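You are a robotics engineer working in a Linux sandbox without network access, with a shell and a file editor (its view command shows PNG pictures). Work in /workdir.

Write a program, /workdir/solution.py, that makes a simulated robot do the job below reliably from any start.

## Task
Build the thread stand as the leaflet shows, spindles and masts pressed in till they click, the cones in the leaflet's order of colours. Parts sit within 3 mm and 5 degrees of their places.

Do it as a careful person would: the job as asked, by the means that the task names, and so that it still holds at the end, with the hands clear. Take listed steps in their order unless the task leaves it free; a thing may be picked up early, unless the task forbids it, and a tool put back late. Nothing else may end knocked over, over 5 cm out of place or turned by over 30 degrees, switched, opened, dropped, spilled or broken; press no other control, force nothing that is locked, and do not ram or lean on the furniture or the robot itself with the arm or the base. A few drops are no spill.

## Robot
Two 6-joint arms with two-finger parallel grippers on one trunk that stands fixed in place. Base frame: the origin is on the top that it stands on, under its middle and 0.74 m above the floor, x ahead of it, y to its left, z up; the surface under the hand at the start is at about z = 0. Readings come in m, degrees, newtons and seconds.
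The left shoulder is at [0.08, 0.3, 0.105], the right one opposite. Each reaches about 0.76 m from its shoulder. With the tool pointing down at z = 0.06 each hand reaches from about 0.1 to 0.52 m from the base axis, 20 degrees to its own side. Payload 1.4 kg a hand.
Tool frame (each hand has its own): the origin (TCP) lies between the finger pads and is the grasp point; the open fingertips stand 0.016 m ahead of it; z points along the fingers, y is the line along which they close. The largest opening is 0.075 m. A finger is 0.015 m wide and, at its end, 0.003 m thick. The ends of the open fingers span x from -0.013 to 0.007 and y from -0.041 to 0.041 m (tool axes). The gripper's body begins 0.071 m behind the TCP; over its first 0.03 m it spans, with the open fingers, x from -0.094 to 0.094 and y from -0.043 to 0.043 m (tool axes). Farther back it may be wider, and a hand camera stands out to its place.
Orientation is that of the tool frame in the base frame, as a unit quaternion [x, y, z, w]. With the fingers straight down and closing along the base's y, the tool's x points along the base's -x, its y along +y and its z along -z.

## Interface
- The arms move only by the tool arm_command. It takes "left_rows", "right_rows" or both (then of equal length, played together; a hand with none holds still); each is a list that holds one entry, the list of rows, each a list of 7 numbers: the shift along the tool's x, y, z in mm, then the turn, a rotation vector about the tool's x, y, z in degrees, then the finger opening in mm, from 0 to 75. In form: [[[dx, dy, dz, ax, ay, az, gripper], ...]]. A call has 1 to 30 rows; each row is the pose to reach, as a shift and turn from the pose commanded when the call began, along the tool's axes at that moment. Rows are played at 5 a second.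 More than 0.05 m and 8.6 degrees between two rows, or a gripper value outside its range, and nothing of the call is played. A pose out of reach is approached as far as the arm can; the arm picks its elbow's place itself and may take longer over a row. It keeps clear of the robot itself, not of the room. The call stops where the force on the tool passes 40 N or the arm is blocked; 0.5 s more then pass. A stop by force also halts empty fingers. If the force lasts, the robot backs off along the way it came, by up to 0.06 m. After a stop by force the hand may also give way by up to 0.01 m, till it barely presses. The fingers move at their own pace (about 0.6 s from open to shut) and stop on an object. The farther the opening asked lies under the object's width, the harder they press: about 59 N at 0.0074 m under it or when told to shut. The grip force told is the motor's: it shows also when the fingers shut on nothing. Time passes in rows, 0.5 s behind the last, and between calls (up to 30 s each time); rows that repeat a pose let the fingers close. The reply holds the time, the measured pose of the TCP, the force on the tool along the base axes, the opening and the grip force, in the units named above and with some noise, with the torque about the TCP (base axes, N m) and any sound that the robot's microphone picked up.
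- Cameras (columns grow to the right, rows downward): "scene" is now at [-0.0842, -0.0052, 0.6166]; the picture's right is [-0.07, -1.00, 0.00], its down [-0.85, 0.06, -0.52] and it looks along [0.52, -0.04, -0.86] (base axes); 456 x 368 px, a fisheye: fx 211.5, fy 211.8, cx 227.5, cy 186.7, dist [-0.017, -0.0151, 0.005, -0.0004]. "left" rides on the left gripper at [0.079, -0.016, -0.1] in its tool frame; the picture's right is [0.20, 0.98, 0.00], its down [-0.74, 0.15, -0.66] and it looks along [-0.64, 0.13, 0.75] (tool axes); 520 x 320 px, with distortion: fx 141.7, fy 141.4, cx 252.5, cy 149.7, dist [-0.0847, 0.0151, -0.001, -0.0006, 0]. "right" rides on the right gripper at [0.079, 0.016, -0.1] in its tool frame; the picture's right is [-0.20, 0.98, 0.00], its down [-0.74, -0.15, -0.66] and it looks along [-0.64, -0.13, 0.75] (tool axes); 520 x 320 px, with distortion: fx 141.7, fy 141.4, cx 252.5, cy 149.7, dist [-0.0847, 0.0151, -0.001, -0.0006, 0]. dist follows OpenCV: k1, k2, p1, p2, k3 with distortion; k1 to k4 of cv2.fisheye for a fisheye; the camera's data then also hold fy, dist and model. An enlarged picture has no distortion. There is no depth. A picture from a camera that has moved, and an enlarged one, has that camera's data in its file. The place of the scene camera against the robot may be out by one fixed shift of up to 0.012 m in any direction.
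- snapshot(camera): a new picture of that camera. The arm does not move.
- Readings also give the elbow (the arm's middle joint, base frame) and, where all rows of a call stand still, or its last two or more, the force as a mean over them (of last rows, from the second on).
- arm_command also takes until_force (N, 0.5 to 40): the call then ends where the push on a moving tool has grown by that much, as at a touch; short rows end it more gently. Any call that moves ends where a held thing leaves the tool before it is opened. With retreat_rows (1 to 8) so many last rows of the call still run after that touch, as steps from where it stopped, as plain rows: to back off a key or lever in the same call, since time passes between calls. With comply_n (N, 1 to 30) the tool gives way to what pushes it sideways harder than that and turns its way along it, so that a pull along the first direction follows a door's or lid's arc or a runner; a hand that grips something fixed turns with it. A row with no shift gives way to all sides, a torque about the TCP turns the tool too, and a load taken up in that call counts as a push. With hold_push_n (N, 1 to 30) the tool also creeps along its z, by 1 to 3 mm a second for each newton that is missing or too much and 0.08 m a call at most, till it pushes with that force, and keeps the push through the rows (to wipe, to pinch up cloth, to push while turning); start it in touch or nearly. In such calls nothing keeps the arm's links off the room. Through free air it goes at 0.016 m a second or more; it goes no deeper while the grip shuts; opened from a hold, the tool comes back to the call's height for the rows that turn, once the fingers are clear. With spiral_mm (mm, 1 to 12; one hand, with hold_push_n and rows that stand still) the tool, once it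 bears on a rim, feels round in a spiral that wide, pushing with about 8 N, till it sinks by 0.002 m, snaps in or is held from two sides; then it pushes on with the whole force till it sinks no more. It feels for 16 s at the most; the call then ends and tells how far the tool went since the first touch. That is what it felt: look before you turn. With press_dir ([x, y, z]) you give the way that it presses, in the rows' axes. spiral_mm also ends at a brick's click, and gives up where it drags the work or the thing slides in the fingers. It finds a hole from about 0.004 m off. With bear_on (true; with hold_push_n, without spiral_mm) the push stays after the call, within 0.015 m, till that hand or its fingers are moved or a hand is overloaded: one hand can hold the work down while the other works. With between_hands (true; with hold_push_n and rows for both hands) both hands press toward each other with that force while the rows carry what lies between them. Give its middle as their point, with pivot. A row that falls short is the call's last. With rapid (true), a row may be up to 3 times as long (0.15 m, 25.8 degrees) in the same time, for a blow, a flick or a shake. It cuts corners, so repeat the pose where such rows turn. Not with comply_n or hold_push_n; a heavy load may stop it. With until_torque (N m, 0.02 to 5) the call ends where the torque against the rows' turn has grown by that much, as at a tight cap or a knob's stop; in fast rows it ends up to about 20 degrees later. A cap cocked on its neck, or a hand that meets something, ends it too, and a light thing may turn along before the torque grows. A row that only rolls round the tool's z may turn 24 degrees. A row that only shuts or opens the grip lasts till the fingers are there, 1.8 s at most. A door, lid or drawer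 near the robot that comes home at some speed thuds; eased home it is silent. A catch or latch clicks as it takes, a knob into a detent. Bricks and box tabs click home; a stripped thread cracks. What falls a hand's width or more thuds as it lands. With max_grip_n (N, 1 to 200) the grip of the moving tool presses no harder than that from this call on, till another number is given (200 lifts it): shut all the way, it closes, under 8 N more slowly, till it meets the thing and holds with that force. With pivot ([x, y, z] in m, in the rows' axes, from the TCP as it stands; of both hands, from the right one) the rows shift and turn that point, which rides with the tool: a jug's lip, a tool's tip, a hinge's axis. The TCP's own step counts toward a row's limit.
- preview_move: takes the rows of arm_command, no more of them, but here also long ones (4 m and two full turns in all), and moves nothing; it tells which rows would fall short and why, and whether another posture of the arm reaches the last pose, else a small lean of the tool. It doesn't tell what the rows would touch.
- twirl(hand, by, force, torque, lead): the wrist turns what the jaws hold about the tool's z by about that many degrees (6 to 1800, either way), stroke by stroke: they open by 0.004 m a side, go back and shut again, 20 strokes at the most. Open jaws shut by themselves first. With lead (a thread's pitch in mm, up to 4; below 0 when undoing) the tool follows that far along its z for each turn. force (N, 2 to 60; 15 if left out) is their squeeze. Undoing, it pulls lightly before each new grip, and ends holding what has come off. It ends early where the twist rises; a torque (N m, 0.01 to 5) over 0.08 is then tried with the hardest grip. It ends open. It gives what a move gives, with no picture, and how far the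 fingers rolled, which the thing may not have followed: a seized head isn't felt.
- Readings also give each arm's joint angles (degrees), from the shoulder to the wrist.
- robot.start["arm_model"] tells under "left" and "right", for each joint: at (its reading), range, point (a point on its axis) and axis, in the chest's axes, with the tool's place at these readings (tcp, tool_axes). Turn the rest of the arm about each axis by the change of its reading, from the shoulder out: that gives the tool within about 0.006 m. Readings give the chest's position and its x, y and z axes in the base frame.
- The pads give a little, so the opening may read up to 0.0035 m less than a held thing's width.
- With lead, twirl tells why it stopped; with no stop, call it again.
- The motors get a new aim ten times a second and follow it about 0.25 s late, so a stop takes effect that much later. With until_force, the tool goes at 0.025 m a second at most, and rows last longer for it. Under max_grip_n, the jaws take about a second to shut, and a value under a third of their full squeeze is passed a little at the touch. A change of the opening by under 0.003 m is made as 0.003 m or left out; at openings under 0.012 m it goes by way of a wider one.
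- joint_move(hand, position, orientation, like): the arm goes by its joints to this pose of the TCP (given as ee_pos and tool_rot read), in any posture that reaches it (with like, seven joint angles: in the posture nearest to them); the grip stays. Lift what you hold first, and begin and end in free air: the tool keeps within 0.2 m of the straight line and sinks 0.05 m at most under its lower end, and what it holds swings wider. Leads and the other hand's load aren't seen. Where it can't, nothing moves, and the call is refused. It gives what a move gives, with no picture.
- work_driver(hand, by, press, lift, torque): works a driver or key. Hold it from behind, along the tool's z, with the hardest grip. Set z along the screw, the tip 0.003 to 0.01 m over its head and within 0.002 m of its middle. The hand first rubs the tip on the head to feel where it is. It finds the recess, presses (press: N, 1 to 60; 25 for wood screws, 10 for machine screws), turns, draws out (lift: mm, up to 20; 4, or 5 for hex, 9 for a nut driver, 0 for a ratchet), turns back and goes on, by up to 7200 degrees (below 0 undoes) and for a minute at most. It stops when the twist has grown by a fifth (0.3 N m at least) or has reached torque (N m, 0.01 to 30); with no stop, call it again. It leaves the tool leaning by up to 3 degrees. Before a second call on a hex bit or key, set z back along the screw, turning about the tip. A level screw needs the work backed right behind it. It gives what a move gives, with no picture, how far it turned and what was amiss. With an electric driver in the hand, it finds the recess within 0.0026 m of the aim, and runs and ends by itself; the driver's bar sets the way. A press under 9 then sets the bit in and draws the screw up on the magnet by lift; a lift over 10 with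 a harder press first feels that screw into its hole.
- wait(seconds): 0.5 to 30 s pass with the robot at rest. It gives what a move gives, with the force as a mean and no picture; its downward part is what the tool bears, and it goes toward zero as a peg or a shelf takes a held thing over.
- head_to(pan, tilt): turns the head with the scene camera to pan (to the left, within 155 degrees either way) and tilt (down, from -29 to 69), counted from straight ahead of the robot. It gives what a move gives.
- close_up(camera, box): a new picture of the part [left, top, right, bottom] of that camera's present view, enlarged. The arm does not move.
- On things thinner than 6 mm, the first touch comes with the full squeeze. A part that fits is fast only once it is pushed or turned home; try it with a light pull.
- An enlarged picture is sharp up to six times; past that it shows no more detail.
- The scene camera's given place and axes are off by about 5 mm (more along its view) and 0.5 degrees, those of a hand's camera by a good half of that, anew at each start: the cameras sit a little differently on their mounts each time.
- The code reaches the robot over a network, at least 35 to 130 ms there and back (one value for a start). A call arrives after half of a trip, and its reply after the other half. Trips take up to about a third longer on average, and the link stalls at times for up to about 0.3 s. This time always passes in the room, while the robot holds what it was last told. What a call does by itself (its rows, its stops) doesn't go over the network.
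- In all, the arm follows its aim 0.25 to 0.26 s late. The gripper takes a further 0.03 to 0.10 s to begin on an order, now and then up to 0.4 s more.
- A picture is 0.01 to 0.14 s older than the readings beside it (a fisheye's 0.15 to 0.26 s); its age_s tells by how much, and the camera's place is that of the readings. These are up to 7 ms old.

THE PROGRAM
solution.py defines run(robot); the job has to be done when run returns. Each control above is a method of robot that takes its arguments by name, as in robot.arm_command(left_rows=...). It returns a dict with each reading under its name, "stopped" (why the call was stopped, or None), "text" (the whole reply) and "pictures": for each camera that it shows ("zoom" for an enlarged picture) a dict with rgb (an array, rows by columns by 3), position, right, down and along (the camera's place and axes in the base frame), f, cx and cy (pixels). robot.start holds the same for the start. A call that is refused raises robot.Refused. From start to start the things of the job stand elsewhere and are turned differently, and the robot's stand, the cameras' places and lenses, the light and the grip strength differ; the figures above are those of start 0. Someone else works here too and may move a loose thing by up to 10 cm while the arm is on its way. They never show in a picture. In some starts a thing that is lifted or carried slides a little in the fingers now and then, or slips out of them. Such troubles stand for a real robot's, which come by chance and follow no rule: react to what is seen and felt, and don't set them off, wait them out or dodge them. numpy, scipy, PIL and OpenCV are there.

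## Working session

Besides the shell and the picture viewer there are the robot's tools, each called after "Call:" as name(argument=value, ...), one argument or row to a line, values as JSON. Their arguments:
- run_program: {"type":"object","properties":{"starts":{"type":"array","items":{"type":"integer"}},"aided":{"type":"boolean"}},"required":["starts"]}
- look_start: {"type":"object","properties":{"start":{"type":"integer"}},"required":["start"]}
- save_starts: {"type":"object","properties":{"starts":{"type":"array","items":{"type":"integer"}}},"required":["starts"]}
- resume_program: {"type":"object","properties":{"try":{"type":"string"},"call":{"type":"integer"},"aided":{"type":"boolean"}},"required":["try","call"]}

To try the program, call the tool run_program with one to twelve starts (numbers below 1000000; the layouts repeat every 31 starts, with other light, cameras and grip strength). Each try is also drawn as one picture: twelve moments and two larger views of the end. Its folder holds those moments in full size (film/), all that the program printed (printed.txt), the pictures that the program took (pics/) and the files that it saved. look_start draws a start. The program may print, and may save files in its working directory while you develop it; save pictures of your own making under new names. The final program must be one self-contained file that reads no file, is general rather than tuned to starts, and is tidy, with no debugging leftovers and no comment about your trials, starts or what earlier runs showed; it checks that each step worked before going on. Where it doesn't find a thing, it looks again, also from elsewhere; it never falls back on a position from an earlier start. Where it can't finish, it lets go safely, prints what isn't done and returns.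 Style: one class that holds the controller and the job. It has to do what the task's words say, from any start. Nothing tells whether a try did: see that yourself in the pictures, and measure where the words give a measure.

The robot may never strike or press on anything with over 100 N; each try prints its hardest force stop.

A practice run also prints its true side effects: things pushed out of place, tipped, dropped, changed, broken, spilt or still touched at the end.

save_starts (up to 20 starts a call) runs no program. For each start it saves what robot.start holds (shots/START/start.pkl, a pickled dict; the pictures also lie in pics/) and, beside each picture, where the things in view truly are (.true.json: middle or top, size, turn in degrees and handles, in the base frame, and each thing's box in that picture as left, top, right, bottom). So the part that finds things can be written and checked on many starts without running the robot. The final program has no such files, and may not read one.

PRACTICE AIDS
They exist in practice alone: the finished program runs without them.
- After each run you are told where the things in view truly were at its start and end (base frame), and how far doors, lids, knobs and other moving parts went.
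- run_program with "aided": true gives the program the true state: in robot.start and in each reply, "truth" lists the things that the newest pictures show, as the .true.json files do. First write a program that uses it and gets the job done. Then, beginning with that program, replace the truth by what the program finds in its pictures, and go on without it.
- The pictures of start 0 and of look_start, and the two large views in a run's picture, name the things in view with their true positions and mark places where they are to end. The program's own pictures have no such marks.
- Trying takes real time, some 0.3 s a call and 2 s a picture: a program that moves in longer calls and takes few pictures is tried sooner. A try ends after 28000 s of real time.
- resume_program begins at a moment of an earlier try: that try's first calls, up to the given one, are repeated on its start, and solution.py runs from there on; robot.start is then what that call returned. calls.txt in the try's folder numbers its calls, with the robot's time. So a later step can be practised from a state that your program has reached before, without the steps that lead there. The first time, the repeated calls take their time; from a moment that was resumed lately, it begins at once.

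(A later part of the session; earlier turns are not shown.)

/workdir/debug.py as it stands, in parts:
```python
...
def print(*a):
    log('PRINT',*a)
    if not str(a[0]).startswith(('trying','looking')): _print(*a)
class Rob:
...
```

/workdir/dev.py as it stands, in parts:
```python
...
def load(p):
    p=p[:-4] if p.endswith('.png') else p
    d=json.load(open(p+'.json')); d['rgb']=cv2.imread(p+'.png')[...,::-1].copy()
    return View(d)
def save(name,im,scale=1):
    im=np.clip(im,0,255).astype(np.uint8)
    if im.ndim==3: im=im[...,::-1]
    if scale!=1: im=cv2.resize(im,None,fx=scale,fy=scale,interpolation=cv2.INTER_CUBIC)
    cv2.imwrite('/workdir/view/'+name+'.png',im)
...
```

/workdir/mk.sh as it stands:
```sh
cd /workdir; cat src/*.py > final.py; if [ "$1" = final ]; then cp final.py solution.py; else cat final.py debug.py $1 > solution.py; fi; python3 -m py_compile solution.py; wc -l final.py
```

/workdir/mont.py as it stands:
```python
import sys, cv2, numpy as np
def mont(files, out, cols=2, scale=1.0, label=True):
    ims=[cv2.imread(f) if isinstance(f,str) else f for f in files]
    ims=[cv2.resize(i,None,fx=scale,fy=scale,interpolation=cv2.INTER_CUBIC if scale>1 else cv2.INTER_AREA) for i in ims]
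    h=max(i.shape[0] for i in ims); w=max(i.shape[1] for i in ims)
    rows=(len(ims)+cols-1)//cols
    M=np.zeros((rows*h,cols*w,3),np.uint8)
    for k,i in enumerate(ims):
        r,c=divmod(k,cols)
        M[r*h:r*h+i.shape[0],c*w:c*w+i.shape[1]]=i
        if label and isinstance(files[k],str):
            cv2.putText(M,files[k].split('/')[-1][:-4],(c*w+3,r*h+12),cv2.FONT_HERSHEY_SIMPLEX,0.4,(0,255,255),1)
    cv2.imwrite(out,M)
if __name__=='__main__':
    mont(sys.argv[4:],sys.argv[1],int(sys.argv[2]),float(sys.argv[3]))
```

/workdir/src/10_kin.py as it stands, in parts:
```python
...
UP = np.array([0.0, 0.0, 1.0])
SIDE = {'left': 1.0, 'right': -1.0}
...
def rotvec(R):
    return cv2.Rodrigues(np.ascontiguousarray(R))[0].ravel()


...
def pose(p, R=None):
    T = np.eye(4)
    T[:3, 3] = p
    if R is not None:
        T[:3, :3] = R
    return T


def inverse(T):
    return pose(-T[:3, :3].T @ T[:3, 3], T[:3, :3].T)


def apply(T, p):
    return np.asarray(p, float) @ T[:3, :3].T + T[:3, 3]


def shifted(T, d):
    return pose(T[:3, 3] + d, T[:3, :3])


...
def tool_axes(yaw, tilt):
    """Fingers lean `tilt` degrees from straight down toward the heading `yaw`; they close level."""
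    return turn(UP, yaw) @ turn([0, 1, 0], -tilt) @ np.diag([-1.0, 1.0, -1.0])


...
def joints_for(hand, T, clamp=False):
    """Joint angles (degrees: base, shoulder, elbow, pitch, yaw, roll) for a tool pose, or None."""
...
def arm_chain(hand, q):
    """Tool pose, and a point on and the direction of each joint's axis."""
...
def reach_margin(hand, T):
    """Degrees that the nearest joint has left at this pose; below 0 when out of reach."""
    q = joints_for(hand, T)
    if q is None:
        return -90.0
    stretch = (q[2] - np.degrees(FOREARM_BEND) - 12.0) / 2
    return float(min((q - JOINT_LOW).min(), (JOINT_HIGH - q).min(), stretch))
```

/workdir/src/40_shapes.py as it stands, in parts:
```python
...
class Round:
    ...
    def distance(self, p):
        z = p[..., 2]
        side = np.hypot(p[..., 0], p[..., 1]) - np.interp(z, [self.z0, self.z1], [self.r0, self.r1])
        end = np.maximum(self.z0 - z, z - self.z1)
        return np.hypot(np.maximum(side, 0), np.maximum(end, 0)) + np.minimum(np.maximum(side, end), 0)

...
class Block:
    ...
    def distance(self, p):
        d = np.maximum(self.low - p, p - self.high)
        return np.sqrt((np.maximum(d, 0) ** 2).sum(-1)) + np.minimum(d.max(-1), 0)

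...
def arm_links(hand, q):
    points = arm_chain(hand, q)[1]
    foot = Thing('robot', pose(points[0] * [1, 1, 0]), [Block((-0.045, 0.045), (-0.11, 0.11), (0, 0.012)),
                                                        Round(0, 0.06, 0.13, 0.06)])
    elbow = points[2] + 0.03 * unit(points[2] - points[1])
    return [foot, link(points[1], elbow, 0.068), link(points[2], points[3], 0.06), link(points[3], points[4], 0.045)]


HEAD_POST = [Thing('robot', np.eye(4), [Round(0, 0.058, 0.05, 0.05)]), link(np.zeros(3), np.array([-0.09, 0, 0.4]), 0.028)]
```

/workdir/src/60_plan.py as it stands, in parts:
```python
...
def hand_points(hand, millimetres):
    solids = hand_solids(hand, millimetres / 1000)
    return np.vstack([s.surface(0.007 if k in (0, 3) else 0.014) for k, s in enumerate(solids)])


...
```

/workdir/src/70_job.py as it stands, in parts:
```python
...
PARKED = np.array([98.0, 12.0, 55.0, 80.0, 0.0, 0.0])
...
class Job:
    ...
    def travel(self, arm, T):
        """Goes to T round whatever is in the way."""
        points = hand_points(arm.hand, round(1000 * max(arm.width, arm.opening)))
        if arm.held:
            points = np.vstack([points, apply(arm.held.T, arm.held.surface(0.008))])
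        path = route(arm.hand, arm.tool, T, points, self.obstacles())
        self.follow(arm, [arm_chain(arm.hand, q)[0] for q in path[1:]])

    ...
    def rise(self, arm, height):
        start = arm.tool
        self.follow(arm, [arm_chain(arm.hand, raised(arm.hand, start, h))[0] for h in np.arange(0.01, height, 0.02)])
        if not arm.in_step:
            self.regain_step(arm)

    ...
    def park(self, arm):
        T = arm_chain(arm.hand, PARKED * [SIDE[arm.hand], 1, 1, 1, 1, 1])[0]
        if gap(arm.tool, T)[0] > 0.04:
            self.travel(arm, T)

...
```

```bash
cd /workdir && awk '$1>=708 && $1<=727' runs/012_start10/log.txt | cut -c1-200; cat src/10_kin.py
```

```text
 708   glide [ 366.9 -212.6 170.7] err [-0.1 -0.6 -1.2] F [-0.5 1.7 -1.8] w 61.2
 709   travel right p[ 8. -667. 289.] hd -98 tilt 33 err [ 0.5 -0. -0.3] 0.2s
 711    insp holder d [-0.4 0.4 -0.1] lean 0.4 match 0.80 seen 1.00
 711    insp cone d [-0.4 0.2 -1.7] lean 1.3 match 0.69 seen 1.00
 711    insp cone d [-0.3 -1.4 -2.1] lean 0.3 match 0.63 seen 1.00
 711    insp cone d [-0.7 -1.8 0.8] lean 0.7 match 0.66 seen 1.00
 711    insp cone d [-1. -1.6 -1.1] lean 0.4 match 0.72 seen 1.00
 712 ===  cone red -> a free place 27s cost 17.4 right [129. 167. 19.] lean 95 grip 55/50 | take 5.5 p[127. 167. 19.] hd 10 tilt 40 open 63 | put 7.8 p[310. 184. 56.] hd -0 tilt 55
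 714   travel right p[127. 167. 89.] hd 10 tilt 40 err [ 3.9 -2.5 2.1] 0.6s
 715   reg True [ 1.2 -0.5 2.2] 29
 717    fit cone d [ 1.6 -1.3 0.9] [ 0.5 1.3 -0.6] m 0.66 s 0.50 nv 2 c [130.8 166.2 20.9] lean 93.3 TE [ 0. -0.3 1.9] 95
 717    fit cone d [ 0.4 -1.3 1.1] [ 0. 2.7 -0.8] m 0.68 s 0.50 nv 2 c [129.5 166.3 22.3] lean 91.9 TE [-1.2 -0.2 3.3] 95
 717    fit cone d [0. 0. 0.] [0. 0. 0.] m 0.69 s 0.50 nv 2 c [129.5 166.3 22.3] lean 91.9 TE [-1.2 -0.2 3.3] 95
 718   glide [127. 166.4 74.7] err [ 0.6 -2.8 -0.6] F [-0.2 -1.8 -0.1] w 61.2
 719    TEXT ["right hand out of reach, approached as far as the arm can: row 3 (row 3: the arm would meet the robot's body; short by 0.004 m and 0.0 degrees)"] w 0.0618 0.0612
 719 PRINT trying again: the right arm stopped: out of reach
 720   fingers 61.2
 724   travel right p[ 8. -667. 289.] hd -98 tilt 33 err [-0.3 0.4 -2.5] 0.6s
 726    insp holder d [-0.4 0.4 -0.2] lean 0.4 match 0.80 seen 1.00
 726    insp cone d [-0.5 0.2 -1.5] lean 1.3 match 0.69 seen 1.00
 726    insp cone d [-0.4 -1.4 -1.9] lean 0.4 match 0.61 seen 1.00
 726    insp cone d [-0.5 -1.8 0.6] lean 0.7 match 0.65 seen 1.00
 726    insp cone d [-1.1 -1.6 -1. ] lean 0.4 match 0.72 seen 1.00
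 727 ===  cone red -> a free place 29s cost 15.3 right [130. 166. 22.] lean 92 grip 50/50 | take 3.9 p[127. 166. 22.] hd 8 tilt 43 open 63 | put 7.4 p[310. 184. 56.] hd -0 tilt 50
from collections import namedtuple
from functools import lru_cache, partial
from itertools import permutations, product

import numpy as np
import cv2
from scipy.spatial.transform import Rotation as Rot
from scipy.optimize import least_squares
from scipy import ndimage

UP = np.array([0.0, 0.0, 1.0])
SIDE = {'left': 1.0, 'right': -1.0}


def unit(v):
    v = np.asarray(v, float)
    return v / (np.linalg.norm(v) + 1e-12)


def cross(a, b):
    return np.array([a[1] * b[2] - a[2] * b[1], a[2] * b[0] - a[0] * b[2], a[0] * b[1] - a[1] * b[0]])


def from_rotvec(v):
    return cv2.Rodrigues(np.array(v, float))[0]


def rotvec(R):
    return cv2.Rodrigues(np.ascontiguousarray(R))[0].ravel()


def turn(axis, degrees):
    return from_rotvec(unit(axis) * np.radians(degrees))


def angle_between(a, b):
    return np.degrees(np.arccos(np.clip(unit(a) @ unit(b), -1, 1)))


def swing(a, b):
    """The smallest rotation that takes direction a to direction b."""
    return turn(cross(a, b), angle_between(a, b))


def heading(v):
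    return np.degrees(np.arctan2(v[1], v[0]))


def wrap(degrees, period=360.0):
    return (degrees + period / 2) % period - period / 2


def pose(p, R=None):
    T = np.eye(4)
    T[:3, 3] = p
    if R is not None:
        T[:3, :3] = R
    return T


def inverse(T):
    return pose(-T[:3, :3].T @ T[:3, 3], T[:3, :3].T)


def apply(T, p):
    return np.asarray(p, float) @ T[:3, :3].T + T[:3, 3]


def shifted(T, d):
    return pose(T[:3, 3] + d, T[:3, :3])


def nudged(T, x):
    """The pose shifted by x[:3] and turned about its own origin by the rotation vector x[3:]."""
    return pose(T[:3, 3] + x[:3], from_rotvec(x[3:]) @ T[:3, :3])


def difference(A, B):
    """What `nudged` needs to take pose B to pose A."""
    return np.r_[A[:3, 3] - B[:3, 3], rotvec(A[:3, :3] @ B[:3, :3].T)]


def blend(A, B, t):
    R = A[:3, :3] @ from_rotvec(t * rotvec(A[:3, :3].T @ B[:3, :3]))
    return pose((1 - t) * A[:3, 3] + t * B[:3, 3], R)


def gap(A, B):
    """Distance (m) and angle (degrees) between two poses."""
    return (np.linalg.norm(A[:3, 3] - B[:3, 3]),
            np.degrees(np.linalg.norm(rotvec(A[:3, :3].T @ B[:3, :3]))))


def tool_axes(yaw, tilt):
    """Fingers lean `tilt` degrees from straight down toward the heading `yaw`; they close level."""
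    return turn(UP, yaw) @ turn([0, 1, 0], -tilt) @ np.diag([-1.0, 1.0, -1.0])


# ---------------------------------------------------------------- arm geometry

UPPER_ARM, FOREARM, FOREARM_BEND = 0.264, float(np.hypot(0.245, 0.06)), float(np.arctan2(0.06, 0.245))
WRIST_LINK, WRIST_TO_TCP = 0.074, np.array([0.044, 0.0, 0.1663])
JOINT_LOW = np.array([-148.0, -88.0, 2.0, -88.0, -88.0, -118.0])
JOINT_HIGH = np.array([148.0, 118.0, 175.0, 88.0, 88.0, 118.0])


def arm_foot(hand):
    return np.array([0.06, 0.3 * SIDE[hand], 0.105])


def joints_for(hand, T, clamp=False):
    """Joint angles (degrees: base, shoulder, elbow, pitch, yaw, roll) for a tool pose, or None."""
    R = T[:3, :3]
    w = T[:3, 3] - R @ WRIST_TO_TCP - arm_foot(hand)
    base = np.arctan2(w[1], w[0])
    c, s = np.cos(base), np.sin(base)
    L = np.array([[c, s, 0], [-s, c, 0], [0, 0, 1]]) @ R
    yaw = np.arcsin(np.clip(L[1, 2], -1, 1))
    pitch = np.arctan2(L[0, 2], L[2, 2]) % (2 * np.pi)
    x0 = np.array([np.cos(pitch), 0, -np.sin(pitch)])
    roll = np.arctan2(-L[:, 1] @ x0, L[:, 0] @ x0)
    r = np.hypot(w[0], w[1]) - 0.02 - WRIST_LINK * np.sin(pitch)
    z = w[2] - WRIST_LINK * np.cos(pitch)
    k = (r * r + z * z - UPPER_ARM ** 2 - FOREARM ** 2) / (2 * UPPER_ARM * FOREARM)
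    if abs(k) >= 1 and not clamp:
        return None
    bend = np.arccos(np.clip(k, -1, 1))
    shoulder = np.arctan2(r, z) - np.arctan2(FOREARM * np.sin(bend), UPPER_ARM + FOREARM * np.cos(bend))
    elbow = bend + FOREARM_BEND
    return np.degrees([base, shoulder, elbow, pitch - shoulder - elbow, yaw, roll])


def arm_chain(hand, q):
    """Tool pose, and a point on and the direction of each joint's axis."""
    R = turn(UP, q[0])
    points, axes = [arm_foot(hand)], [UP]
    p = points[0] + R @ [0.02, 0, 0]
    for angle, link in ((q[1], [0, 0, UPPER_ARM]), (q[2], [-0.06, 0, 0.245]), (q[3], [0, 0, WRIST_LINK])):
        points.append(p)
        axes.append(R[:, 1])
        R = R @ turn([0, 1, 0], angle)
        p = p + R @ link
    points += [p, p]
    axes.append(-R[:, 0])
    R = R @ turn([-1, 0, 0], q[4])
    axes.append(R[:, 2])
    R = R @ turn(UP, q[5])
    return pose(p + R @ WRIST_TO_TCP, R), np.array(points), np.array(axes)


def reach_margin(hand, T):
    """Degrees that the nearest joint has left at this pose; below 0 when out of reach."""
    q = joints_for(hand, T)
    if q is None:
        return -90.0
    stretch = (q[2] - np.degrees(FOREARM_BEND) - 12.0) / 2
    return float(min((q - JOINT_LOW).min(), (JOINT_HIGH - q).min(), stretch))
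```

```bash
cd /workdir && cat src/40_shapes.py; cat src/35_arm.py
```

```text
# ---------------------------------------------------------------- solids

class Round:
    """A cone's frustum round the z axis."""

    def __init__(self, z0, r0, z1, r1):
        self.z0, self.r0, self.z1, self.r1 = z0, r0, z1, r1
        self.corners = np.vstack([self.ring(z0, r0, 40), self.ring(z1, r1, 40)])

    @staticmethod
    def ring(z, r, n):
        a = np.arange(n) * 2 * np.pi / n
        return np.c_[r * np.cos(a), r * np.sin(a), np.full(n, z)]

    def distance(self, p):
        z = p[..., 2]
        side = np.hypot(p[..., 0], p[..., 1]) - np.interp(z, [self.z0, self.z1], [self.r0, self.r1])
        end = np.maximum(self.z0 - z, z - self.z1)
        return np.hypot(np.maximum(side, 0), np.maximum(end, 0)) + np.minimum(np.maximum(side, end), 0)

    def surface(self, step):
        t = np.linspace(0, 1, int((self.z1 - self.z0) / step) + 2)
        return np.vstack([self.ring(z, r, int(6.3 * r / step) + 3)
                          for z, r in zip(self.z0 + t * (self.z1 - self.z0), self.r0 + t * (self.r1 - self.r0))])


class Block:
    """A box, given by its spans along x, y and z. With `end` its section changes along z to those spans."""

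    def __init__(self, x, y, z, end=None):
        self.low, self.high = np.array([x, y, z], float).T
        self.corners = np.array([[a, b, c] for c, (xs, ys) in zip(z, ((x, y), end or (x, y))) for a in xs for b in ys])

    def distance(self, p):
        d = np.maximum(self.low - p, p - self.high)
        return np.sqrt((np.maximum(d, 0) ** 2).sum(-1)) + np.minimum(d.max(-1), 0)

    def surface(self, step):
        points = self.corners.reshape(2, 2, 2, 3)
        for axis in range(3):
            a, b = np.take(points, [0], axis), np.take(points, [1], axis)
            count = int(np.linalg.norm(b - a, axis=-1).max() / step) + 2
            points = np.concatenate([a + t * (b - a) for t in np.linspace(0, 1, count)], axis)
        outer = np.ones(points.shape[:3], bool)
        outer[1:-1, 1:-1, 1:-1] = False
        return points[outer]


def lathe(*profile):
    """Frusta through a profile of (height, radius) in mm."""
    return [Round(*np.array([*a, *b]) / 1000) for a, b in zip(profile, profile[1:]) if b[0] > a[0]]


class Thing:
    """Convex solids at a pose. A part's frame has its origin in the middle of its foot, and z up."""

    def __init__(self, kind, T, solids=None, colour=None):
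        self.kind, self.T = kind, T
        self.match, self.seen = 0.0, 0.0
        self.solids = SHAPES[kind] if solids is None else solids
        self.colour = colour or COLOUR_OF.get(kind)
        self.corners = np.vstack([s.corners for s in self.solids])
        self.middle = (self.corners.min(0) + self.corners.max(0)) / 2
        self.centre = apply(T, self.middle)
        self.radius = np.linalg.norm(self.corners - self.middle, axis=1).max()
        self.height = self.corners[:, 2].max()

    def at(self, T):
        return Thing(self.kind, T, self.solids, self.colour)

    @property
    def outline(self):
        return apply(self.T, self.corners)

    @property
    def lean(self):
        return angle_between(self.T[:3, 2], UP)

    def distance(self, P):
        p = (P - self.T[:3, 3]) @ self.T[:3, :3]
        return np.min([s.distance(p) for s in self.solids], axis=0)

    def surface(self, step):
        return np.vstack([s.surface(step) for s in self.solids])

    def points(self, step=0.02):
        """Points all over it, in the room."""
        return apply(self.T, self.surface(step))

    def turned(self, axis, degrees):
        """The thing turned about its middle, round an axis of its own."""
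        return self.at(self.T @ pose(self.middle, turn(axis, degrees)) @ pose(-self.middle))


SHAPES = {
    'spindle': lathe((0, 1.2), (3, 3), (98, 3), (101, 1.2)),
    'mast': lathe((0, 2), (3, 4), (16, 4), (16, 5.5), (150, 5.5), (150, 2.7), (164, 2.7), (168, 1)),
    'holder': lathe((0, 20.6), (4, 20.6), (4, 14), (50, 8.3)),
    'cone': lathe((0, 16.5), (8, 16), (8, 22), (86, 15.7), (86, 6.5), (95, 5.7)),
    'bar': [Block((-0.011, 0.011), (-0.168, 0.168), (0, 0.012))],
    'base': [Block((-0.066, BASE_BACK), (-BASE_HALF, BASE_HALF), (MAT_Z - BASE_Z, 0))],
    'rack': [Block((-0.149, 0.149), (-0.03, 0.03), (0, 0.032))],
}
COLOUR_OF = {'spindle': 'steel', 'mast': 'steel', 'holder': 'black', 'bar': 'navy', 'rack': 'wood'}


def hand_solids(hand, width):
    """The gripper in its tool frame: two fingers of three pieces each, then the body and the camera."""
    solids = []
    for s in (1, -1):
        def section(back, thickness):
            return (-back, 0.005), tuple(sorted([s * width / 2, s * (width / 2 + thickness)]))
        solids += [Block(*section(0.049, 0.010), (-0.02, 0.016), section(0.010, 0.003)),
                   Block(*section(0.090, 0.028), (-0.05, -0.02), section(0.049, 0.010)),
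                   Block(*section(0.090, 0.028), (-0.071, -0.05))]
    lens = -0.017 * SIDE[hand]
    return solids + [Block((-0.094, 0.008), (-0.048, 0.048), (-0.092, -0.071)),
                     Block((-0.076, -0.012), (-0.032, 0.032), (-0.19, -0.092)),
                     Block((-0.015, 0.075), (-0.007 + min(lens, 0), 0.007 + max(lens, 0)), (-0.125, -0.102)),
                     Block((0.069, 0.103), (lens - 0.015, lens + 0.015), (-0.122, -0.088))]


def link(a, b, radius):
    """A rod from point a to point b."""
    length = np.linalg.norm(b - a)
    return Thing('robot', pose(a, swing(UP, b - a)), [Round(-radius / 2, radius, length + radius / 2, radius)])


def arm_links(hand, q):
    points = arm_chain(hand, q)[1]
    foot = Thing('robot', pose(points[0] * [1, 1, 0]), [Block((-0.045, 0.045), (-0.11, 0.11), (0, 0.012)),
                                                        Round(0, 0.06, 0.13, 0.06)])
    elbow = points[2] + 0.03 * unit(points[2] - points[1])
    return [foot, link(points[1], elbow, 0.068), link(points[2], points[3], 0.06), link(points[3], points[4], 0.045)]


HEAD_POST = [Thing('robot', np.eye(4), [Round(0, 0.058, 0.05, 0.05)]), link(np.zeros(3), np.array([-0.09, 0, 0.4]), 0.028)]


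# ---------------------------------------------------------------- what is known of an arm

def joint_twists(points, axes, at):
    """Columns: motion of the point `at` and turn of the tool for one radian of each joint."""
    return np.vstack([np.cross(axes, at - points).T, axes.T])


class ArmState:
    """Command, reading and calibration of one arm.

    The readings come from the motors. A Kalman filter learns from sightings of the base how the hand
    truly lies: joint offsets, sag under gravity, play, and a local rest that fades as the arm moves on.
    """
    DEGREE = np.pi / 180
    SPREAD = np.r_[np.array([0.7, 0.7, 1.2, 2.5, 1.5, 1.5]) * DEGREE,
                   np.array([0.05, 0.3, 0.2, 0.5, 0.8, 0.1]) * DEGREE,
                   np.full(6, 0.04 * DEGREE), np.full(6, 0.012),
                   np.full(3, 0.003), np.full(3, 0.4 * DEGREE), np.full(3, 0.008), np.full(3, 0.6 * DEGREE),
                   np.full(3, 0.002), np.full(3, 0.25 * DEGREE),
                   np.full(3, 0.0007), np.full(3, 0.15 * DEGREE)]
    LOCAL = np.s_[-6:]
    PLAY = np.array([0.12, 0.05, 0.02, 0.02, 0.07, 0.05]) * DEGREE
    MIDDLE = np.array([0.0, 20.0, 80.0, 45.0, 0.0, 0.0])

    def __init__(self, hand, start):
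        self.hand = hand
        self.sense = np.zeros(6)
        self.q = None
        self.x = np.zeros(len(self.SPREAD))
        self.x[12:18] = -self.PLAY
        self.P = np.diag(self.SPREAD ** 2)
        self.update(start)
        self.command = self.read.copy()
        self.lens = start['pictures'][hand]
        self.given_mount = inverse(self.read) @ camera_pose(self.lens)
        self.mount = self.given_mount.copy()
        self.opening = self.loose_opening = 0.075
        self.held, self.white, self.in_step, self.shunned = None, None, True, []

    def update(self, reply):
        hand = self.hand
        self.read = pose(reply[hand + '_ee_pos'], Rot.from_quat(reply[hand + '_tool_rot']).as_matrix())
        self.width = reply[hand + '_gripper_width']
        self.force = np.array(reply.get(hand + '_mean force', reply[hand + '_force']), float)
        q = joints_for(hand, self.read, clamp=True)
        if self.q is not None:
            step = q - self.q
            self.sense = np.clip(self.sense + np.sign(step) * np.maximum(abs(step) - 0.06, 0) / 0.15, -1, 1)
            keep = np.exp(-np.linalg.norm(step) / 25.0)
            self.x[self.LOCAL] *= keep
            self.P[self.LOCAL] *= keep
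            self.P[:, self.LOCAL] *= keep
            self.P[self.LOCAL, self.LOCAL] += np.diag(self.SPREAD[self.LOCAL] ** 2 * (1 - keep ** 2))
        self.q = q

    def camera_at(self, q):
        """True pose of the hand's camera at these joint readings, and its change with each state."""
        T, points, axes = arm_chain(self.hand, q)
        masses = np.array([[0, 0, 0], (points[1] + points[2]) / 2, (points[2] + points[3]) / 2,
                           (points[3] + points[4]) / 2, points[4], apply(T, [-0.04, 0, -0.09])])
        weights = np.array([0, 13.7, 9.8, 4.4, 3.9, 5.9])
        load = np.array([-cross(weights[j:] @ (masses[j:] - points[j]), UP) @ axes[j] for j in range(6)])
        causes = np.hstack([np.diag(v) for v in (np.ones(6), load - [0, 6, 5, 0.5, 0, 0], self.sense,
                                                 np.radians(q - self.MIDDLE))])
        T, points, axes = arm_chain(self.hand, q + np.degrees(causes @ self.x[:24]))
        camera = T @ self.given_mount
        eye, R, still = camera[:3, 3], T[:3, :3], np.zeros((3, 3))
        links = np.diff(points[1:5], axis=0)
        links /= np.linalg.norm(links, axis=1, keepdims=True)
        rest = np.hstack([np.vstack([R, still]), np.vstack([still, R]), np.vstack([np.eye(3), still]),
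                          joint_twists(points[[0, 0, 0]], np.eye(3), eye), np.vstack([links.T, still]),
                          joint_twists(points[1:4], links, eye), np.eye(6)])
        return nudged(camera, rest @ self.x[24:]), np.hstack([joint_twists(points, axes, eye) @ causes, rest])

    def tool_at(self, q):
        return self.camera_at(q)[0] @ inverse(self.mount)

    @property
    def tool(self):
        """Where the tool truly is."""
        return self.tool_at(self.q)

    def reading_for(self, T):
        """The pose that the readings show when the tool truly is at T."""
        guess = T
        for _ in range(3):
            q = joints_for(self.hand, guess, clamp=True)
            guess = T @ inverse(self.tool_at(q)) @ arm_chain(self.hand, q)[0]
        return guess

    def joints_to(self, T):
        """The joint readings at which the tool truly is at T, or the nearest within reach."""
        return np.clip(joints_for(self.hand, self.reading_for(T), clamp=True), JOINT_LOW + 1, JOINT_HIGH - 1)

    def joints_of(self, picture):
        return joints_for(self.hand, camera_pose(picture) @ inverse(self.given_mount), clamp=True)

    def doubt(self, point):
        """About how far (m) the camera's idea of a point may be out."""
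        camera, H = self.camera_at(self.q)
        d = point - camera[:3, 3]
        G = np.hstack([np.eye(3), np.cross(np.eye(3), d).T]) @ H
        return float(np.sqrt(np.trace(G @ self.P @ G.T)))

    def learn(self, q, seen, information):
        """Takes in a camera pose seen at the joint readings q, unless it is past belief."""
        noise = np.linalg.inv(information + np.diag([1e2] * 3 + [1e1] * 3)) + np.diag([1e-4] * 3 + [3e-4] * 3) ** 2
        before = self.x.copy()
        for _ in range(3):
            camera, H = self.camera_at(q)
            trust = np.linalg.inv(H @ self.P @ H.T + noise)
            gain, miss = self.P @ H.T @ trust, difference(seen, camera) + H @ (self.x - before)
            self.x = before + gain @ miss
        self.surprise = miss @ trust @ miss
        if self.surprise > 80:
            self.x = before
            return False
        self.P = self.P - gain @ H @ self.P
        self.P = (self.P + self.P.T) / 2
        return True


FINGERTIP = np.array([0.005, 0.0012, 0.015])


def fingertips(width):
    return FINGERTIP * [[1, -1, 1], [1, 1, 1]] + [[0, -width / 2, 0], [0, width / 2, 0]]


def mount_from_fingertips(view, width):
    """The camera's pose in the tool frame, from the two dark fingertips before a light ground."""
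    grey = cv2.GaussianBlur(view.rgb.astype(np.float32).mean(-1), (0, 0), 1.0)
    tips, seen = fingertips(width), []
    for tip in tips:
        pixel = view.pixel_size(tip)
        at, behind = view.project(np.array([tip, tip - [0, 0, 0.012]]))
        if not view.shows(np.array([tip]))[0]:
            return None
        rows, cols = np.indices(grey.shape)
        near = np.hypot(cols - at[0], rows - at[1]) < 0.014 / pixel
        finger, ground = np.percentile(grey[near], [2, 70])
        if finger > 0.65 * ground:
            return None
        labels, _ = ndimage.label(near & (grey < 0.65 * finger + 0.35 * ground))
        points = np.argwhere(labels == np.bincount(labels[labels > 0]).argmax())[:, ::-1]
        ahead = points @ unit(at - behind)
        seen.append(points[ahead > ahead.max() - 0.0006 / pixel].mean(0))
    fit = least_squares(lambda d: (view.project(tips - d) - seen).ravel(), np.zeros(3), x_scale=0.001)
    if np.linalg.norm(fit.x) > 0.012 or abs(fit.fun).max() * pixel > 0.001:
        return None
    return shifted(view.T, fit.x)
```

```bash
cd /workdir && nproc && ls shots runs | tr '\n' ' ' && python3 - <<'E'
import json,glob
for s in sorted(int(p.split('/')[-1]) for p in glob.glob('shots/*')):
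    L={}
    for f in glob.glob(f'shots/{s}/pics/*.true.json'):
        d=json.load(open(f)); d=d if isinstance(d,list) else d.get('things',d)
        for t in d: L[(t['name'],tuple(t.get('centre',t.get('top',[0]))))]=t
    if s==10: print([t for t in L.values() if t['name']=='machine cone'][0])
    b=[t for t in L.values() if t['name']=='stand base'][0]
    o=f"{s} base {b['centre'][:2]} {b['yaw']} n={[sum(t['name']==n for t in L.values()) for n in ('cone holder','machine cone','spindle','mast')]}"
    for t in L.values():
        if t['name']=='guide bar' or t['name'] in('machine cone','cone holder') and t['tilt']>12: o+=f" | {t['name'].split()[-1]} {t['centre']} {t['yaw']} {t['tilt']}"
    print(o)
E
```

```text
2
runs: 002_start0 003_start10 004_start10 005_start10 005_start18 005_start7 006_start10 006_start7 007_start10 008_start0 008_start1 008_start11 008_start12 008_start14 008_start16 008_start18 008_start2 008_start3 008_start4 008_start6 008_start8 009_start10 009_start2 010_start10 011_start10 011_start11 011_start12 011_start2 011_start7 012_start10 012_start11 012_start12 012_start2  shots: 0 1 10 11 12 13 14 15 16 17 18 19 2 3 4 6 7 8 9 0 base [0.362, -0.108] -90.0 n=[5, 5, 3, 1] | bar [0.285, -0.067, 0.017] -90.0 90
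1 base [0.359, -0.103] -90.0 n=[5, 5, 3, 1] | holder [0.178, -0.055, 0.029] -167.0 13 | cone [0.121, 0.082, 0.019] -100.0 95 | bar [0.245, -0.103, 0.024] -90.0 0
2 base [0.35, -0.106] -90.0 n=[5, 5, 4, 0] | bar [0.203, -0.078, 0.017] 112.0 5
3 base [0.358, -0.1] -90.0 n=[5, 5, 4, 0] | cone [0.118, 0.137, 0.019] -89.0 95 | bar [0.262, -0.101, 0.024] -86.0 0
4 base [0.358, -0.1] -90.0 n=[4, 5, 5, 0] | cone [0.114, 0.092, 0.019] 92.0 95 | bar [0.177, -0.17, 0.006] 90.0 0
6 base [0.358, -0.1] -90.0 n=[5, 5, 4, 0] | cone [0.255, 0.33, 0.019] 2.0 95 | cone [0.113, 0.088, 0.019] 101.0 95 | bar [0.185, -0.121, 0.012] -76.0 6
7 base [0.358, -0.1] -90.0 n=[5, 5, 3, 1] | cone [0.113, 0.152, 0.019] -106.0 95 | bar [0.245, -0.1, 0.024] -90.0 0
8 base [0.345, -0.103] -89.0 n=[5, 5, 3, 1] | cone [0.311, 0.325, 0.019] 170.0 95 | holder [0.17, -0.242, 0.029] -27.0 15 | bar [0.231, -0.105, 0.024] -89.0 0
9 base [0.351, -0.117] -88.0 n=[5, 5, 4, 0] | cone [0.21, 0.299, 0.019] -179.0 95 | bar [0.248, -0.148, 0.024] -92.0 0
{'name': 'machine cone', 'centre': [0.128, 0.161, 0.019], 'size': [0.046, 0.044, 0.095], 'yaw': 90.0, 'tilt': 95, 'foot_top_z': [-0.007, 0.044]}
10 base [0.358, -0.1] -90.0 n=[5, 5, 4, 0] | cone [0.128, 0.161, 0.019] 90.0 95 | bar [0.245, -0.1, 0.024] -90.0 0
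11 base [0.339, 0.1] -87.0 n=[5, 5, 3, 1] | bar [0.161, 0.088, 0.017] -118.0 4
12 base [0.358, -0.15] -90.0 n=[5, 5, 2, 2] | bar [0.185, -0.099, 0.011] 96.0 10
13 base [0.351, -0.106] -89.0 n=[5, 5, 4, 0] | cone [0.351, 0.312, 0.019] -163.0 95 | bar [0.237, -0.108, 0.024] -89.0 0
14 base [0.339, -0.106] -88.0 n=[5, 5, 4, 0] | cone [0.084, 0.102, 0.019] 91.0 95 | cone [0.34, 0.313, 0.019] 167.0 95 | bar [0.223, -0.122, 0.024] -90.0 0
15 base [0.349, -0.11] -92.0 n=[5, 5, 4, 0] | cone [0.279, 0.312, 0.019] -12.0 95 | bar [0.236, -0.106, 0.024] -92.0 0
16 base [0.344, -0.114] -91.0 n=[5, 5, 4, 0] | cone [0.342, 0.303, 0.019] 178.0 95 | cone [0.109, 0.105, 0.019] -104.0 95 | bar [0.23, -0.113, 0.024] -91.0 0
17 base [0.358, -0.1] -90.0 n=[5, 5, 3, 1] | cone [0.113, 0.093, 0.019] 97.0 95 | bar [0.2, -0.125, 0.017] 74.0 4
18 base [0.358, -0.1] -90.0 n=[5, 5, 4, 0] | cone [0.119, 0.161, 0.019] 83.0 95 | cone [0.12, 0.115, 0.019] -78.0 95 | bar [0.245, -0.1, 0.024] -90.0 0
19 base [0.352, -0.138] -92.0 n=[5, 5, 4, 0] | cone [0.158, 0.258, 0.019] -154.0 95 | bar [0.192, -0.155, 0.012] -86.0 0
```

```bash
cd /workdir && cat src/55_find.py; cat x_prev.py | head -60
```

```text
# ---------------------------------------------------------------- finding things

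# The workplace, in the frame of the base as it is found: the mat, the leaflet behind it, and the room that
# the neighbours' work takes beside it.
MAT = Block((-0.17, 0.385), (-0.35, 0.365), (-BASE_Z, MAT_Z - BASE_Z))
OWN_AREA = Block((-0.34, 0.385), (-0.385, 0.57), (-BASE_Z, -BASE_Z))
LEAFLET = Block((-0.003, 0), (-0.216, 0.216), (0, 0.305))
LEAFLET_PLACE = pose([0.173, 0, MAT_Z - BASE_Z], turn([0, 1, 0], 33))
NEIGHBOURS = [(pose([0.06, -0.396, -BASE_Z], turn([0, 1, 0], 33)), Block((0, 0.1), (-0.5, 0), (0, 0.31))),
              (np.eye(4), Block((-0.22, 0.3), (-0.9, -0.4), (-BASE_Z, 0.04))),
              (np.eye(4), Block((-0.4, 0), (0.61, 1.1), (-BASE_Z, 0.1))),
              (np.eye(4), Block((0, 0.4), (0.61, 1.1), (-BASE_Z, 0.26)))]
BAR_REST = [Block((-0.146, -0.098), (y - 0.008, y + 0.008), (MAT_Z - BASE_Z, -0.012)) for y in (-0.1, 0.1)] + [
    Block((-0.129, -0.115), (-0.1, 0.1), (MAT_Z - BASE_Z, -0.02))]
RACK_SOCKETS = [(kind, np.array([0.042 * k, 0, 0.014])) for k, kind in zip(range(-3, 4), ['spindle'] * 5 + ['mast'] * 2)]
LEAFLET_CONES = np.array([[[0, y - 0.0142 * k, z - 0.0021 * k] for k in range(5)]
                          for y, z in ((-0.125, 0.212), (-0.0225, 0.074))])
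RODS = ('spindle', 'mast')
LEAST_MATCH = {'spindle': 0.48, 'mast': 0.48, 'holder': 0.33, 'cone': 0.33, 'bar': 0.4, 'rack': 0.45}
LYING = {'cone': 94.6, 'holder': 105.0, 'spindle': 90.0, 'mast': 90.0}


def base_guesses(view):
    """Poses at which a pale face of the base's size may lie, the likeliest first."""
    step, xs, ys = 0.004, np.arange(0.0, 0.8, 0.004), np.arange(-0.7, 0.7, 0.004)
    light = np.log(view.sample(grid(xs, ys, BASE_Z))[..., 2] + 20)
    near = grid(*[np.arange(-0.22, 0.221, step)] * 2, BASE_Z - 0.01)
    guesses = []
    for yaw in range(-40, 41, 8):
        gaps = SHAPES['base'][0].distance(apply(inverse(pose([0, 0, BASE_Z], turn(UP, yaw))), near))
        inside, around = gaps < -0.002, (gaps > 0.004) & (gaps < 0.03)
        score = cv2.filter2D(light, -1, np.float32(inside / inside.sum() - around / around.sum()))
        for i, j in np.argwhere((score == ndimage.maximum_filter(score, 25)) & (score > 0.05)):
            guesses.append((score[i, j], pose([xs[i], ys[j], BASE_Z], turn(UP, yaw))))
    chosen = []
    for _, T in sorted(guesses, key=lambda g: -g[0]):
        if all(gap(T, other)[0] > 0.04 for other in chosen):
            chosen.append(T)
    return chosen[:4]


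def level_frame(T):
    """The nearest pose at which the base lies flat on the mat."""
    return pose([*T[:2, 3], BASE_Z], turn(UP, heading(T[:3, 0])))


def white_of(view, frame):
    """The colour in which this camera shows the base's top."""
    P = apply(frame, grid(np.linspace(-0.058, 0.04, 15), np.linspace(-0.16, 0.16, 33)))
    rgb = view.sample(P)[view.shows(P)]
    light = rgb[:, 2]
    low, high = np.percentile(light, [60, 90])
    return np.median(rgb[(light >= low) & (light <= high)], axis=0)


def patches(view, colour, size, area, known):
    """Points in the room at which patches of a colour show, the strongest first."""
    ground = view.at_height(np.stack(np.meshgrid(np.arange(view.w), np.arange(view.h)), -1), 0.02)
    ahead = (ground - view.eye) @ view.T[:3, 2] > 0
    own = likeness(view, colour) * (ahead & (area.distance(ground) < 0.025))
    own = own * (1 - silhouette(view, view.cover + known, 2))
    pixels = size / view.pixel_size(ground[view.h // 2, view.w // 2])
    strength = cv2.GaussianBlur(own.astype(np.float32), (0, 0), float(np.clip(pixels, 1, 20)))
    peaks = np.argwhere((strength == ndimage.maximum_filter(strength, int(np.clip(3 * pixels, 3, 60)))) & (strength > 0.15))
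    return [ground[i, j] for i, j in sorted(peaks, key=lambda p: -strength[p[0], p[1]])]


def resting_turns(kind, yaw):
    if kind in LYING:
        return [np.eye(3)] + [turn(UP, yaw + k) @ turn([0, 1, 0], LYING[kind]) for k in range(0, 360, 45)]
    if kind == 'bar':
        return [turn(UP, yaw + 90) @ turn([0, 1, 0], roll) for roll in (0, 90, 180, 270)]
    return [turn(UP, wrap(yaw, 180))]


def resting_spread(thing, shift):
    """How a thing at rest may lie otherwise than thought."""
    if thing.kind == 'bar':
        along = thing.T[:3, 1]
        return motions([shift, 2 * shift, 0.006], [4, 3, 2], np.array([unit(cross(along, UP)), along, UP]).T)
    if thing.kind == 'rack':
        return motions([2.5 * shift, shift, 0], [0, 0, 2], thing.T[:3, :3])
    if thing.lean > 45:
        return motions([shift, shift, 0.002], [1.5, 1.5, 1500 * shift])
    if thing.colour == 'steel':
        return motions([0.001, 0.001, 0.0004], [3, 3, 0], about=thing.T[:3, 3], centre=thing.centre)
    return motions([shift, shift, 0.0015], [4, 4, 0] if thing.kind == 'holder' else [1, 1, 0])


def seated(found, part):
    """Whether what was found is this part in its place."""
    return (found.match > LEAST_MATCH[part.kind] and np.linalg.norm(found.centre - part.centre) < 0.004
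            and angle_between(found.T[:3, 2], part.T[:3, 2]) < 5)


def coverage(view, thing, others):
    """The share of the thing's visible outline area that has its colour, and that area in pixels."""
    body = silhouette(view, [Thing(thing.kind, thing.T, painted(thing))]) > hidden(view, thing, others)
    return (likeness(view, thing.colour)[body].mean() if body.any() else 0.0), body.sum()


def eyelet_share(view, bar):
    """How well the bar's white eyelets show where this pose has them; middling if they face away."""
    if unit(view.eye - bar.centre) @ bar.T[:3, 2] < 0.15:
        return 0.4
    rings = np.vstack([Round.ring(bar.height, 0.004, 12) + hole for hole in SPINDLE_HOLES])
    return 1 - view.sample(apply(bar.T, rings)[None], likeness(view, 'navy')).mean()


def identify(part, view, point, others, floor):
    """The part at rest where it best explains the patch of its colour near `point`; None if it doesn't."""
    alike = [o for o in others if o.colour == part.colour or o.kind == 'base' and part.colour in ('white', 'navy')]
    own = (likeness(view, part.colour) > 0.5) & (silhouette(view, view.cover + alike, 2) == 0)
    own = cv2.morphologyEx(own.astype(np.uint8), cv2.MORPH_OPEN, disc(0.0015 / view.pixel_size(point)))
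    ground = view.at_height(np.argwhere(own)[:, ::-1], point[2])
    for reach in (1.2, 1.2, 1.1, 1.1, 1.1, 1.1):
        near = ground[np.linalg.norm(ground - point, axis=1) < reach * part.radius]
        if len(near) < 20:
            return None
        point = near.mean(0)
    yaw = heading(np.linalg.eigh(np.cov(near[:, :2].T))[1][:, -1])
    best = (0, None)
    for R in resting_turns(part.kind, yaw):
        height = floor(point) - ((part.corners - part.middle) @ R.T)[:, 2].min() + (0.006 if part.kind == 'bar' else 0)
        centre = view.at_height(view.project(point), height)
        guess = part.at(pose(centre - R @ part.middle, R))
        found = fit(guess, [view], resting_spread(guess, 0.009), others, 2)
        share, area = coverage(view, found, others)
        score = found.match * (share - 0.4) * area ** 0.5 * (1.15 if found.lean < 45 else 1)
        if part.kind == 'bar':
            score *= 0.3 + eyelet_share(view, found)
        if score > best[0] and share > 0.6 and found.match > 0.38 and found.seen > 0.15:
            best = (score, found)
    return best[1]


def colour_order(view, leaflet):
    """The cones' colours from left to right in the leaflet's fourth step and in its finished stand, or None."""
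    shifts = np.array([[0, y, z] for y, z in product(np.arange(-0.008, 0.0081, 0.001), repeat=2)])
    patch = np.array([[0, y, z] for y, z in product((-0.002, 0, 0.002), (-0.004, -0.002, 0, 0.002, 0.004))])
    P = apply(leaflet, LEAFLET_CONES[:, None, :, None] + shifts[:, None, None] + patch)
    votes = np.stack([view.sample(P, likeness(view, colour)).mean(-1) for colour in THREADS], -1)
    votes[..., THREADS.index('white')] *= 0.5
    orders = np.array(list(permutations(range(5))))
    scores = votes[:, :, np.arange(5), orders].sum(-1).max(1).sum(0)
    second, best = np.argsort(scores)[-2:]
    return [THREADS[k] for k in orders[best]] if scores[best] > max(4.0, scores[second] + 0.4) else None
def run(robot):
    job=JOB[0]=Job(Rob(robot))
    for arm in job.arms:
        job.follow(arm, [arm_chain(arm.hand, raised(arm.hand, arm.tool, h))[0] for h in np.arange(0.02, 0.2, 0.025)])
    job.park(job.arms[0])
    arm=job.arms[1]; q0=np.array([-30.,-10,80,70,0,0])
    job.travel(arm,arm_chain('left',q0)[0])
    q0=joints_for('left',arm.command)
    rng=np.random.default_rng(int(1e4*abs(robot.start['left_ee_pos'][0])+1e5*abs(robot.start['left_force'][0]))); out=[]
    while len(out)<250:
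        p=rng.uniform([-0.05,-0.15,0.02],[0.3,0.45,0.2]); R=tool_axes(rng.uniform(-180,180),rng.uniform(0,50))@turn(UP,180*rng.integers(2))
        T=pose(p,R)
        if reach_margin('left',T)<2: continue
        q=joints_for('left',T)
        if apply(T,hand_points('left',60))[:,2].min()<0: continue
        qs=np.linspace(q0,q,31)[1:]
        steps=[inverse(arm.command)@arm_chain('left',x)[0] for x in qs]
        rows=[np.r_[1000*D[:3,3],np.degrees(rotvec(D[:3,:3])),60].tolist() for D in steps]
        try: r=robot.preview_move(left_rows=[rows]); t=r['text']
        except robot.Refused as e: t='REF '+str(e)
        out.append((qs,t))
    pickle.dump(out,open('prev.pkl','wb')); print(list(r.keys()))
```

```bash
cd /workdir && python3 - <<'E'
from dev import *
for z in (0.075,0.05,0.022):
    T=pose([0.127,0.166,z],tool_axes(8,43)); q=joints_for('right',T); Tt,p,ax=arm_chain('right',q)
    print(z,q); 
    if z==0.05: print(p)
    bones=np.vstack([np.linspace(p[2],p[3],6),p[4]]); P=apply(T,hand_points('right',61))
    for t in HEAD_POST+arm_links('left',np.array([98.0, 12.0, 55.0, 80.0, 0.0, 0.0]))[:2]: print('  bones',t.distance(bones).min().round(3),'hand',t.distance(P).min().round(3),P[t.distance(P).argmin()])
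E
ls runs/010_start10; python3 - <<'E'
import json
d=json.load(open('/workdir/start0/pics/000_scene.json')); print(d.keys())
E
```

```text
0.075 [ 91.6939  41.5555  62.7295  69.8667 -42.6776  81.4074]
  bones 0.209 hand 0.101 [-0.0073  0.1491  0.0691]
  bones 0.088 hand 0.104 [0.0118 0.1175 0.2221]
  bones 0.129 hand 0.024 [0.0744 0.2177 0.1158]
  bones 0.119 hand 0.034 [0.0815 0.2187 0.1082]
0.05 [ 91.6939  41.9465  67.7553  64.4499 -42.6776  81.4074]
[[ 0.06   -0.3     0.105 ]
 [ 0.0594 -0.28    0.105 ]
 [ 0.0542 -0.1036  0.3014]
 [ 0.0468  0.1472  0.2752]
 [ 0.0466  0.1547  0.2016]
 [ 0.0466  0.1547  0.2016]]
  bones 0.188 hand 0.094 [0.0836 0.1008 0.0985]
  bones 0.086 hand 0.102 [0.0118 0.1175 0.1971]
  bones 0.112 hand 0.024 [0.0744 0.2177 0.0908]
  bones 0.114 hand 0.03 [0.0744 0.2177 0.0908]
0.022 [ 91.6939  43.0597  72.2832  58.8088 -42.6776  81.4074]
  bones 0.167 hand 0.084 [0.0836 0.1008 0.0705]
  bones 0.083 hand 0.099 [0.0118 0.1175 0.1691]
  bones 0.096 hand 0.014 [0.1137 0.2024 0.0233]
  bones 0.108 hand 0.031 [0.0771 0.2181 0.0798]
calls.txt
dbg
film
film.png
log.txt
pics
prev.pkl
printed.txt
solution.py
dict_keys(['position', 'right', 'down', 'along', 'f', 'cx', 'cy', 'fy', 'dist', 'model', 'age_s'])
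```

```bash
cd /workdir && ls runs/012_start10/film | head -20; python3 -c "
from PIL import Image
im=Image.open('runs/012_start10/film.png'); print(im.size)"
```

```text
00_0s.png
01_78s.png
02_138s.png
03_276s.png
04_466s.png
05_852s.png
06_1093s.png
07_1545s.png
08_1996s.png
09_2793s.png
10_3304s.png
11_3546s.png
(1280, 1000)
```

```bash
cd /workdir && python3 -c "
from PIL import Image
im=Image.open('runs/012_start10/film/06_1093s.png'); print(im.size); im.save('view/a.png')"
```

```text
(640, 400)
```

View /workdir/view/a.png

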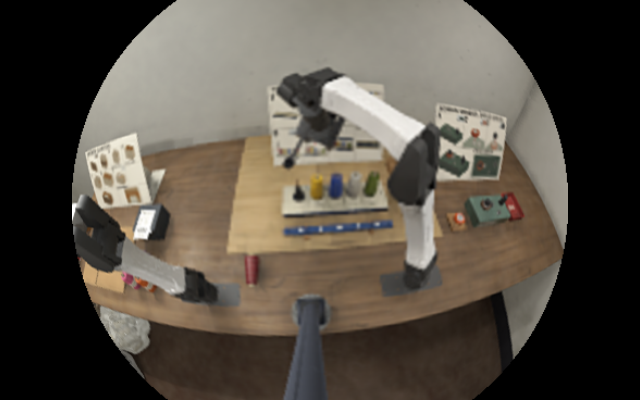

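```bash
cd /workdir && python3 - <<'E'
import pickle,re,collections
o=pickle.load(open('runs/010_start10/prev.pkl','rb'))
L=[t for q,t in o if 'fall short' in t]
print(len(L)); print(L[0][:900])
print(collections.Counter(x for t in L for x in set(re.findall(r'row \d+: ([^;]*);',t))))
E
cat > x_prev.py <<'E'
def run(robot):
    job=JOB[0]=Job(Rob(robot)); out=[]
    for arm in job.arms:
        job.rise(arm,0.2); job.park(arm)
    rng=np.random.default_rng(int(1e4*abs(robot.start['left_ee_pos'][0])+1e5*abs(robot.start['left_force'][0])))
    for arm in job.arms:
        h=arm.hand
        job.travel(arm,arm_chain(h,np.array([-40.*SIDE[h],-10,80,70,0,0]))[0])
        q0=joints_for(h,arm.command); n=0
        while n<450:
            p=rng.uniform([0.03,-0.3,0.015],[0.22,0.3,0.03]); R=tool_axes(rng.uniform(-180,180),rng.uniform(-35,55))
            T=pose(p,R)
            Ts=[shifted(T,z*UP) for z in np.linspace(0.105,0,16)]
            if min(reach_margin(h,Ts[0]),reach_margin(h,T))<2: continue
            if apply(T,hand_points(h,60))[:,2].min()<-0.005: continue
            P=apply(T,hand_points(h,60)); fx=HEAD_POST+arm_links('left',PARKED)[:1]+arm_links('right',PARKED)[:1]
            d=min(t.distance(P).min() for t in fx)
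            if d<-0.01 or d>0.06 and rng.random()<0.8: continue
            qs=list(np.linspace(q0,joints_for(h,Ts[0]),15)[1:-1])+[joints_for(h,x) for x in Ts]
            steps=[inverse(arm.command)@arm_chain(h,x)[0] for x in qs]
            w=rng.choice([30,60])
            rows=[np.r_[1000*D[:3,3],np.degrees(rotvec(D[:3,:3])),w].tolist() for D in steps]
            try: r=robot.preview_move(**{h+'_rows':[rows]}); t=r['text']
            except robot.Refused as e: t='REF '+str(e)
            out.append((h,np.array(qs),w,t)); n+=1
        job.park(arm)
    pickle.dump(out,open('prev.pkl','wb'))
E
sh mk.sh x_prev.py
```

```text
84
left hand would fall short: row 27, 28, 29, 30 (row 27: the arm would meet the robot's body; short by 0.012 m and 2.0 degrees; no clear posture reaches the last pose from here)
Counter({"the arm would meet the robot's body": 80, 'joint 4 at its end (1 is at the shoulder)': 3, 'joint 6 at its end (1 is at the shoulder)': 1})
1908 final.py
```

Call:
run_program(
  starts=[10],
  aided=true,
)

```text
start 10: the program ran to its end; ended at 176 s after 908 calls; force stops 0; side effects: none; picture: runs/013_start10/film.png
truly, at the start (base frame, m): stand base middle [0.358, -0.1, 0.018], turned -90.0 degrees; cone holder middle [0.48, 0.046, 0.031], turned 0.0 degrees; machine cone middle [0.128, 0.161, 0.019], turned 90.0 degrees; cone holder middle [0.47, -0.216, 0.031], turned 34.0 degrees; machine cone middle [0.423, 0.222, 0.054], turned -117.0 degrees; cone holder middle [0.478, -0.066, 0.031], turned -17.0 degrees; machine cone middle [0.226, 0.132, 0.054], turned 166.0 degrees; cone holder middle [0.445, -0.416, 0.031], turned 179.0 degrees; machine cone middle [0.335, 0.135, 0.054], turned 150.0 degrees; cone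 holder middle [0.57, -0.373, 0.031], turned 95.0 degrees; machine cone middle [0.501, 0.166, 0.054], turned -113.0 degrees; guide bar middle [0.245, -0.1, 0.024], turned -90.0 degrees; spindle middle [0.244, -0.35, 0.071], turned 0.0 degrees; spindle middle [0.286, -0.35, 0.071], turned 0.0 degrees; spindle middle [0.328, -0.35, 0.071], turned 0.0 degrees; spindle middle [0.37, -0.35, 0.071], turned 0.0 degrees
truly, at the end (base frame, m): stand base middle [0.358, -0.1, 0.018], turned -90.0 degrees; cone holder middle [0.48, 0.046, 0.031], turned 0.0 degrees; machine cone middle [0.128, 0.161, 0.019], turned 90.0 degrees; cone holder middle [0.47, -0.216, 0.031], turned 34.0 degrees; machine cone middle [0.423, 0.222, 0.054], turned -117.0 degrees; cone holder middle [0.478, -0.066, 0.031], turned -17.0 degrees; machine cone middle [0.226, 0.132, 0.054], turned 166.0 degrees; cone holder middle [0.445, -0.416, 0.031], turned 179.0 degrees; machine cone middle [0.335, 0.135, 0.054], turned 150.0 degrees; cone holder middle [0.57, -0.373, 0.031], turned 95.0 degrees; machine cone middle [0.501, 0.166, 0.054], turned -113.0 degrees; guide bar middle [0.245, -0.1, 0.024], turned -90.0 degrees; mast middle [0.452, -0.344, 0.104], turned 0.0 degrees; mast middle [0.496, -0.35, 0.104], turned 0.0 degrees; pink banded cone middle [0.065, 0.605, 0.048], turned 0.0 degrees; orange banded cone middle [0.065, 0.527, 0.048], turned 70.0 degrees
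```

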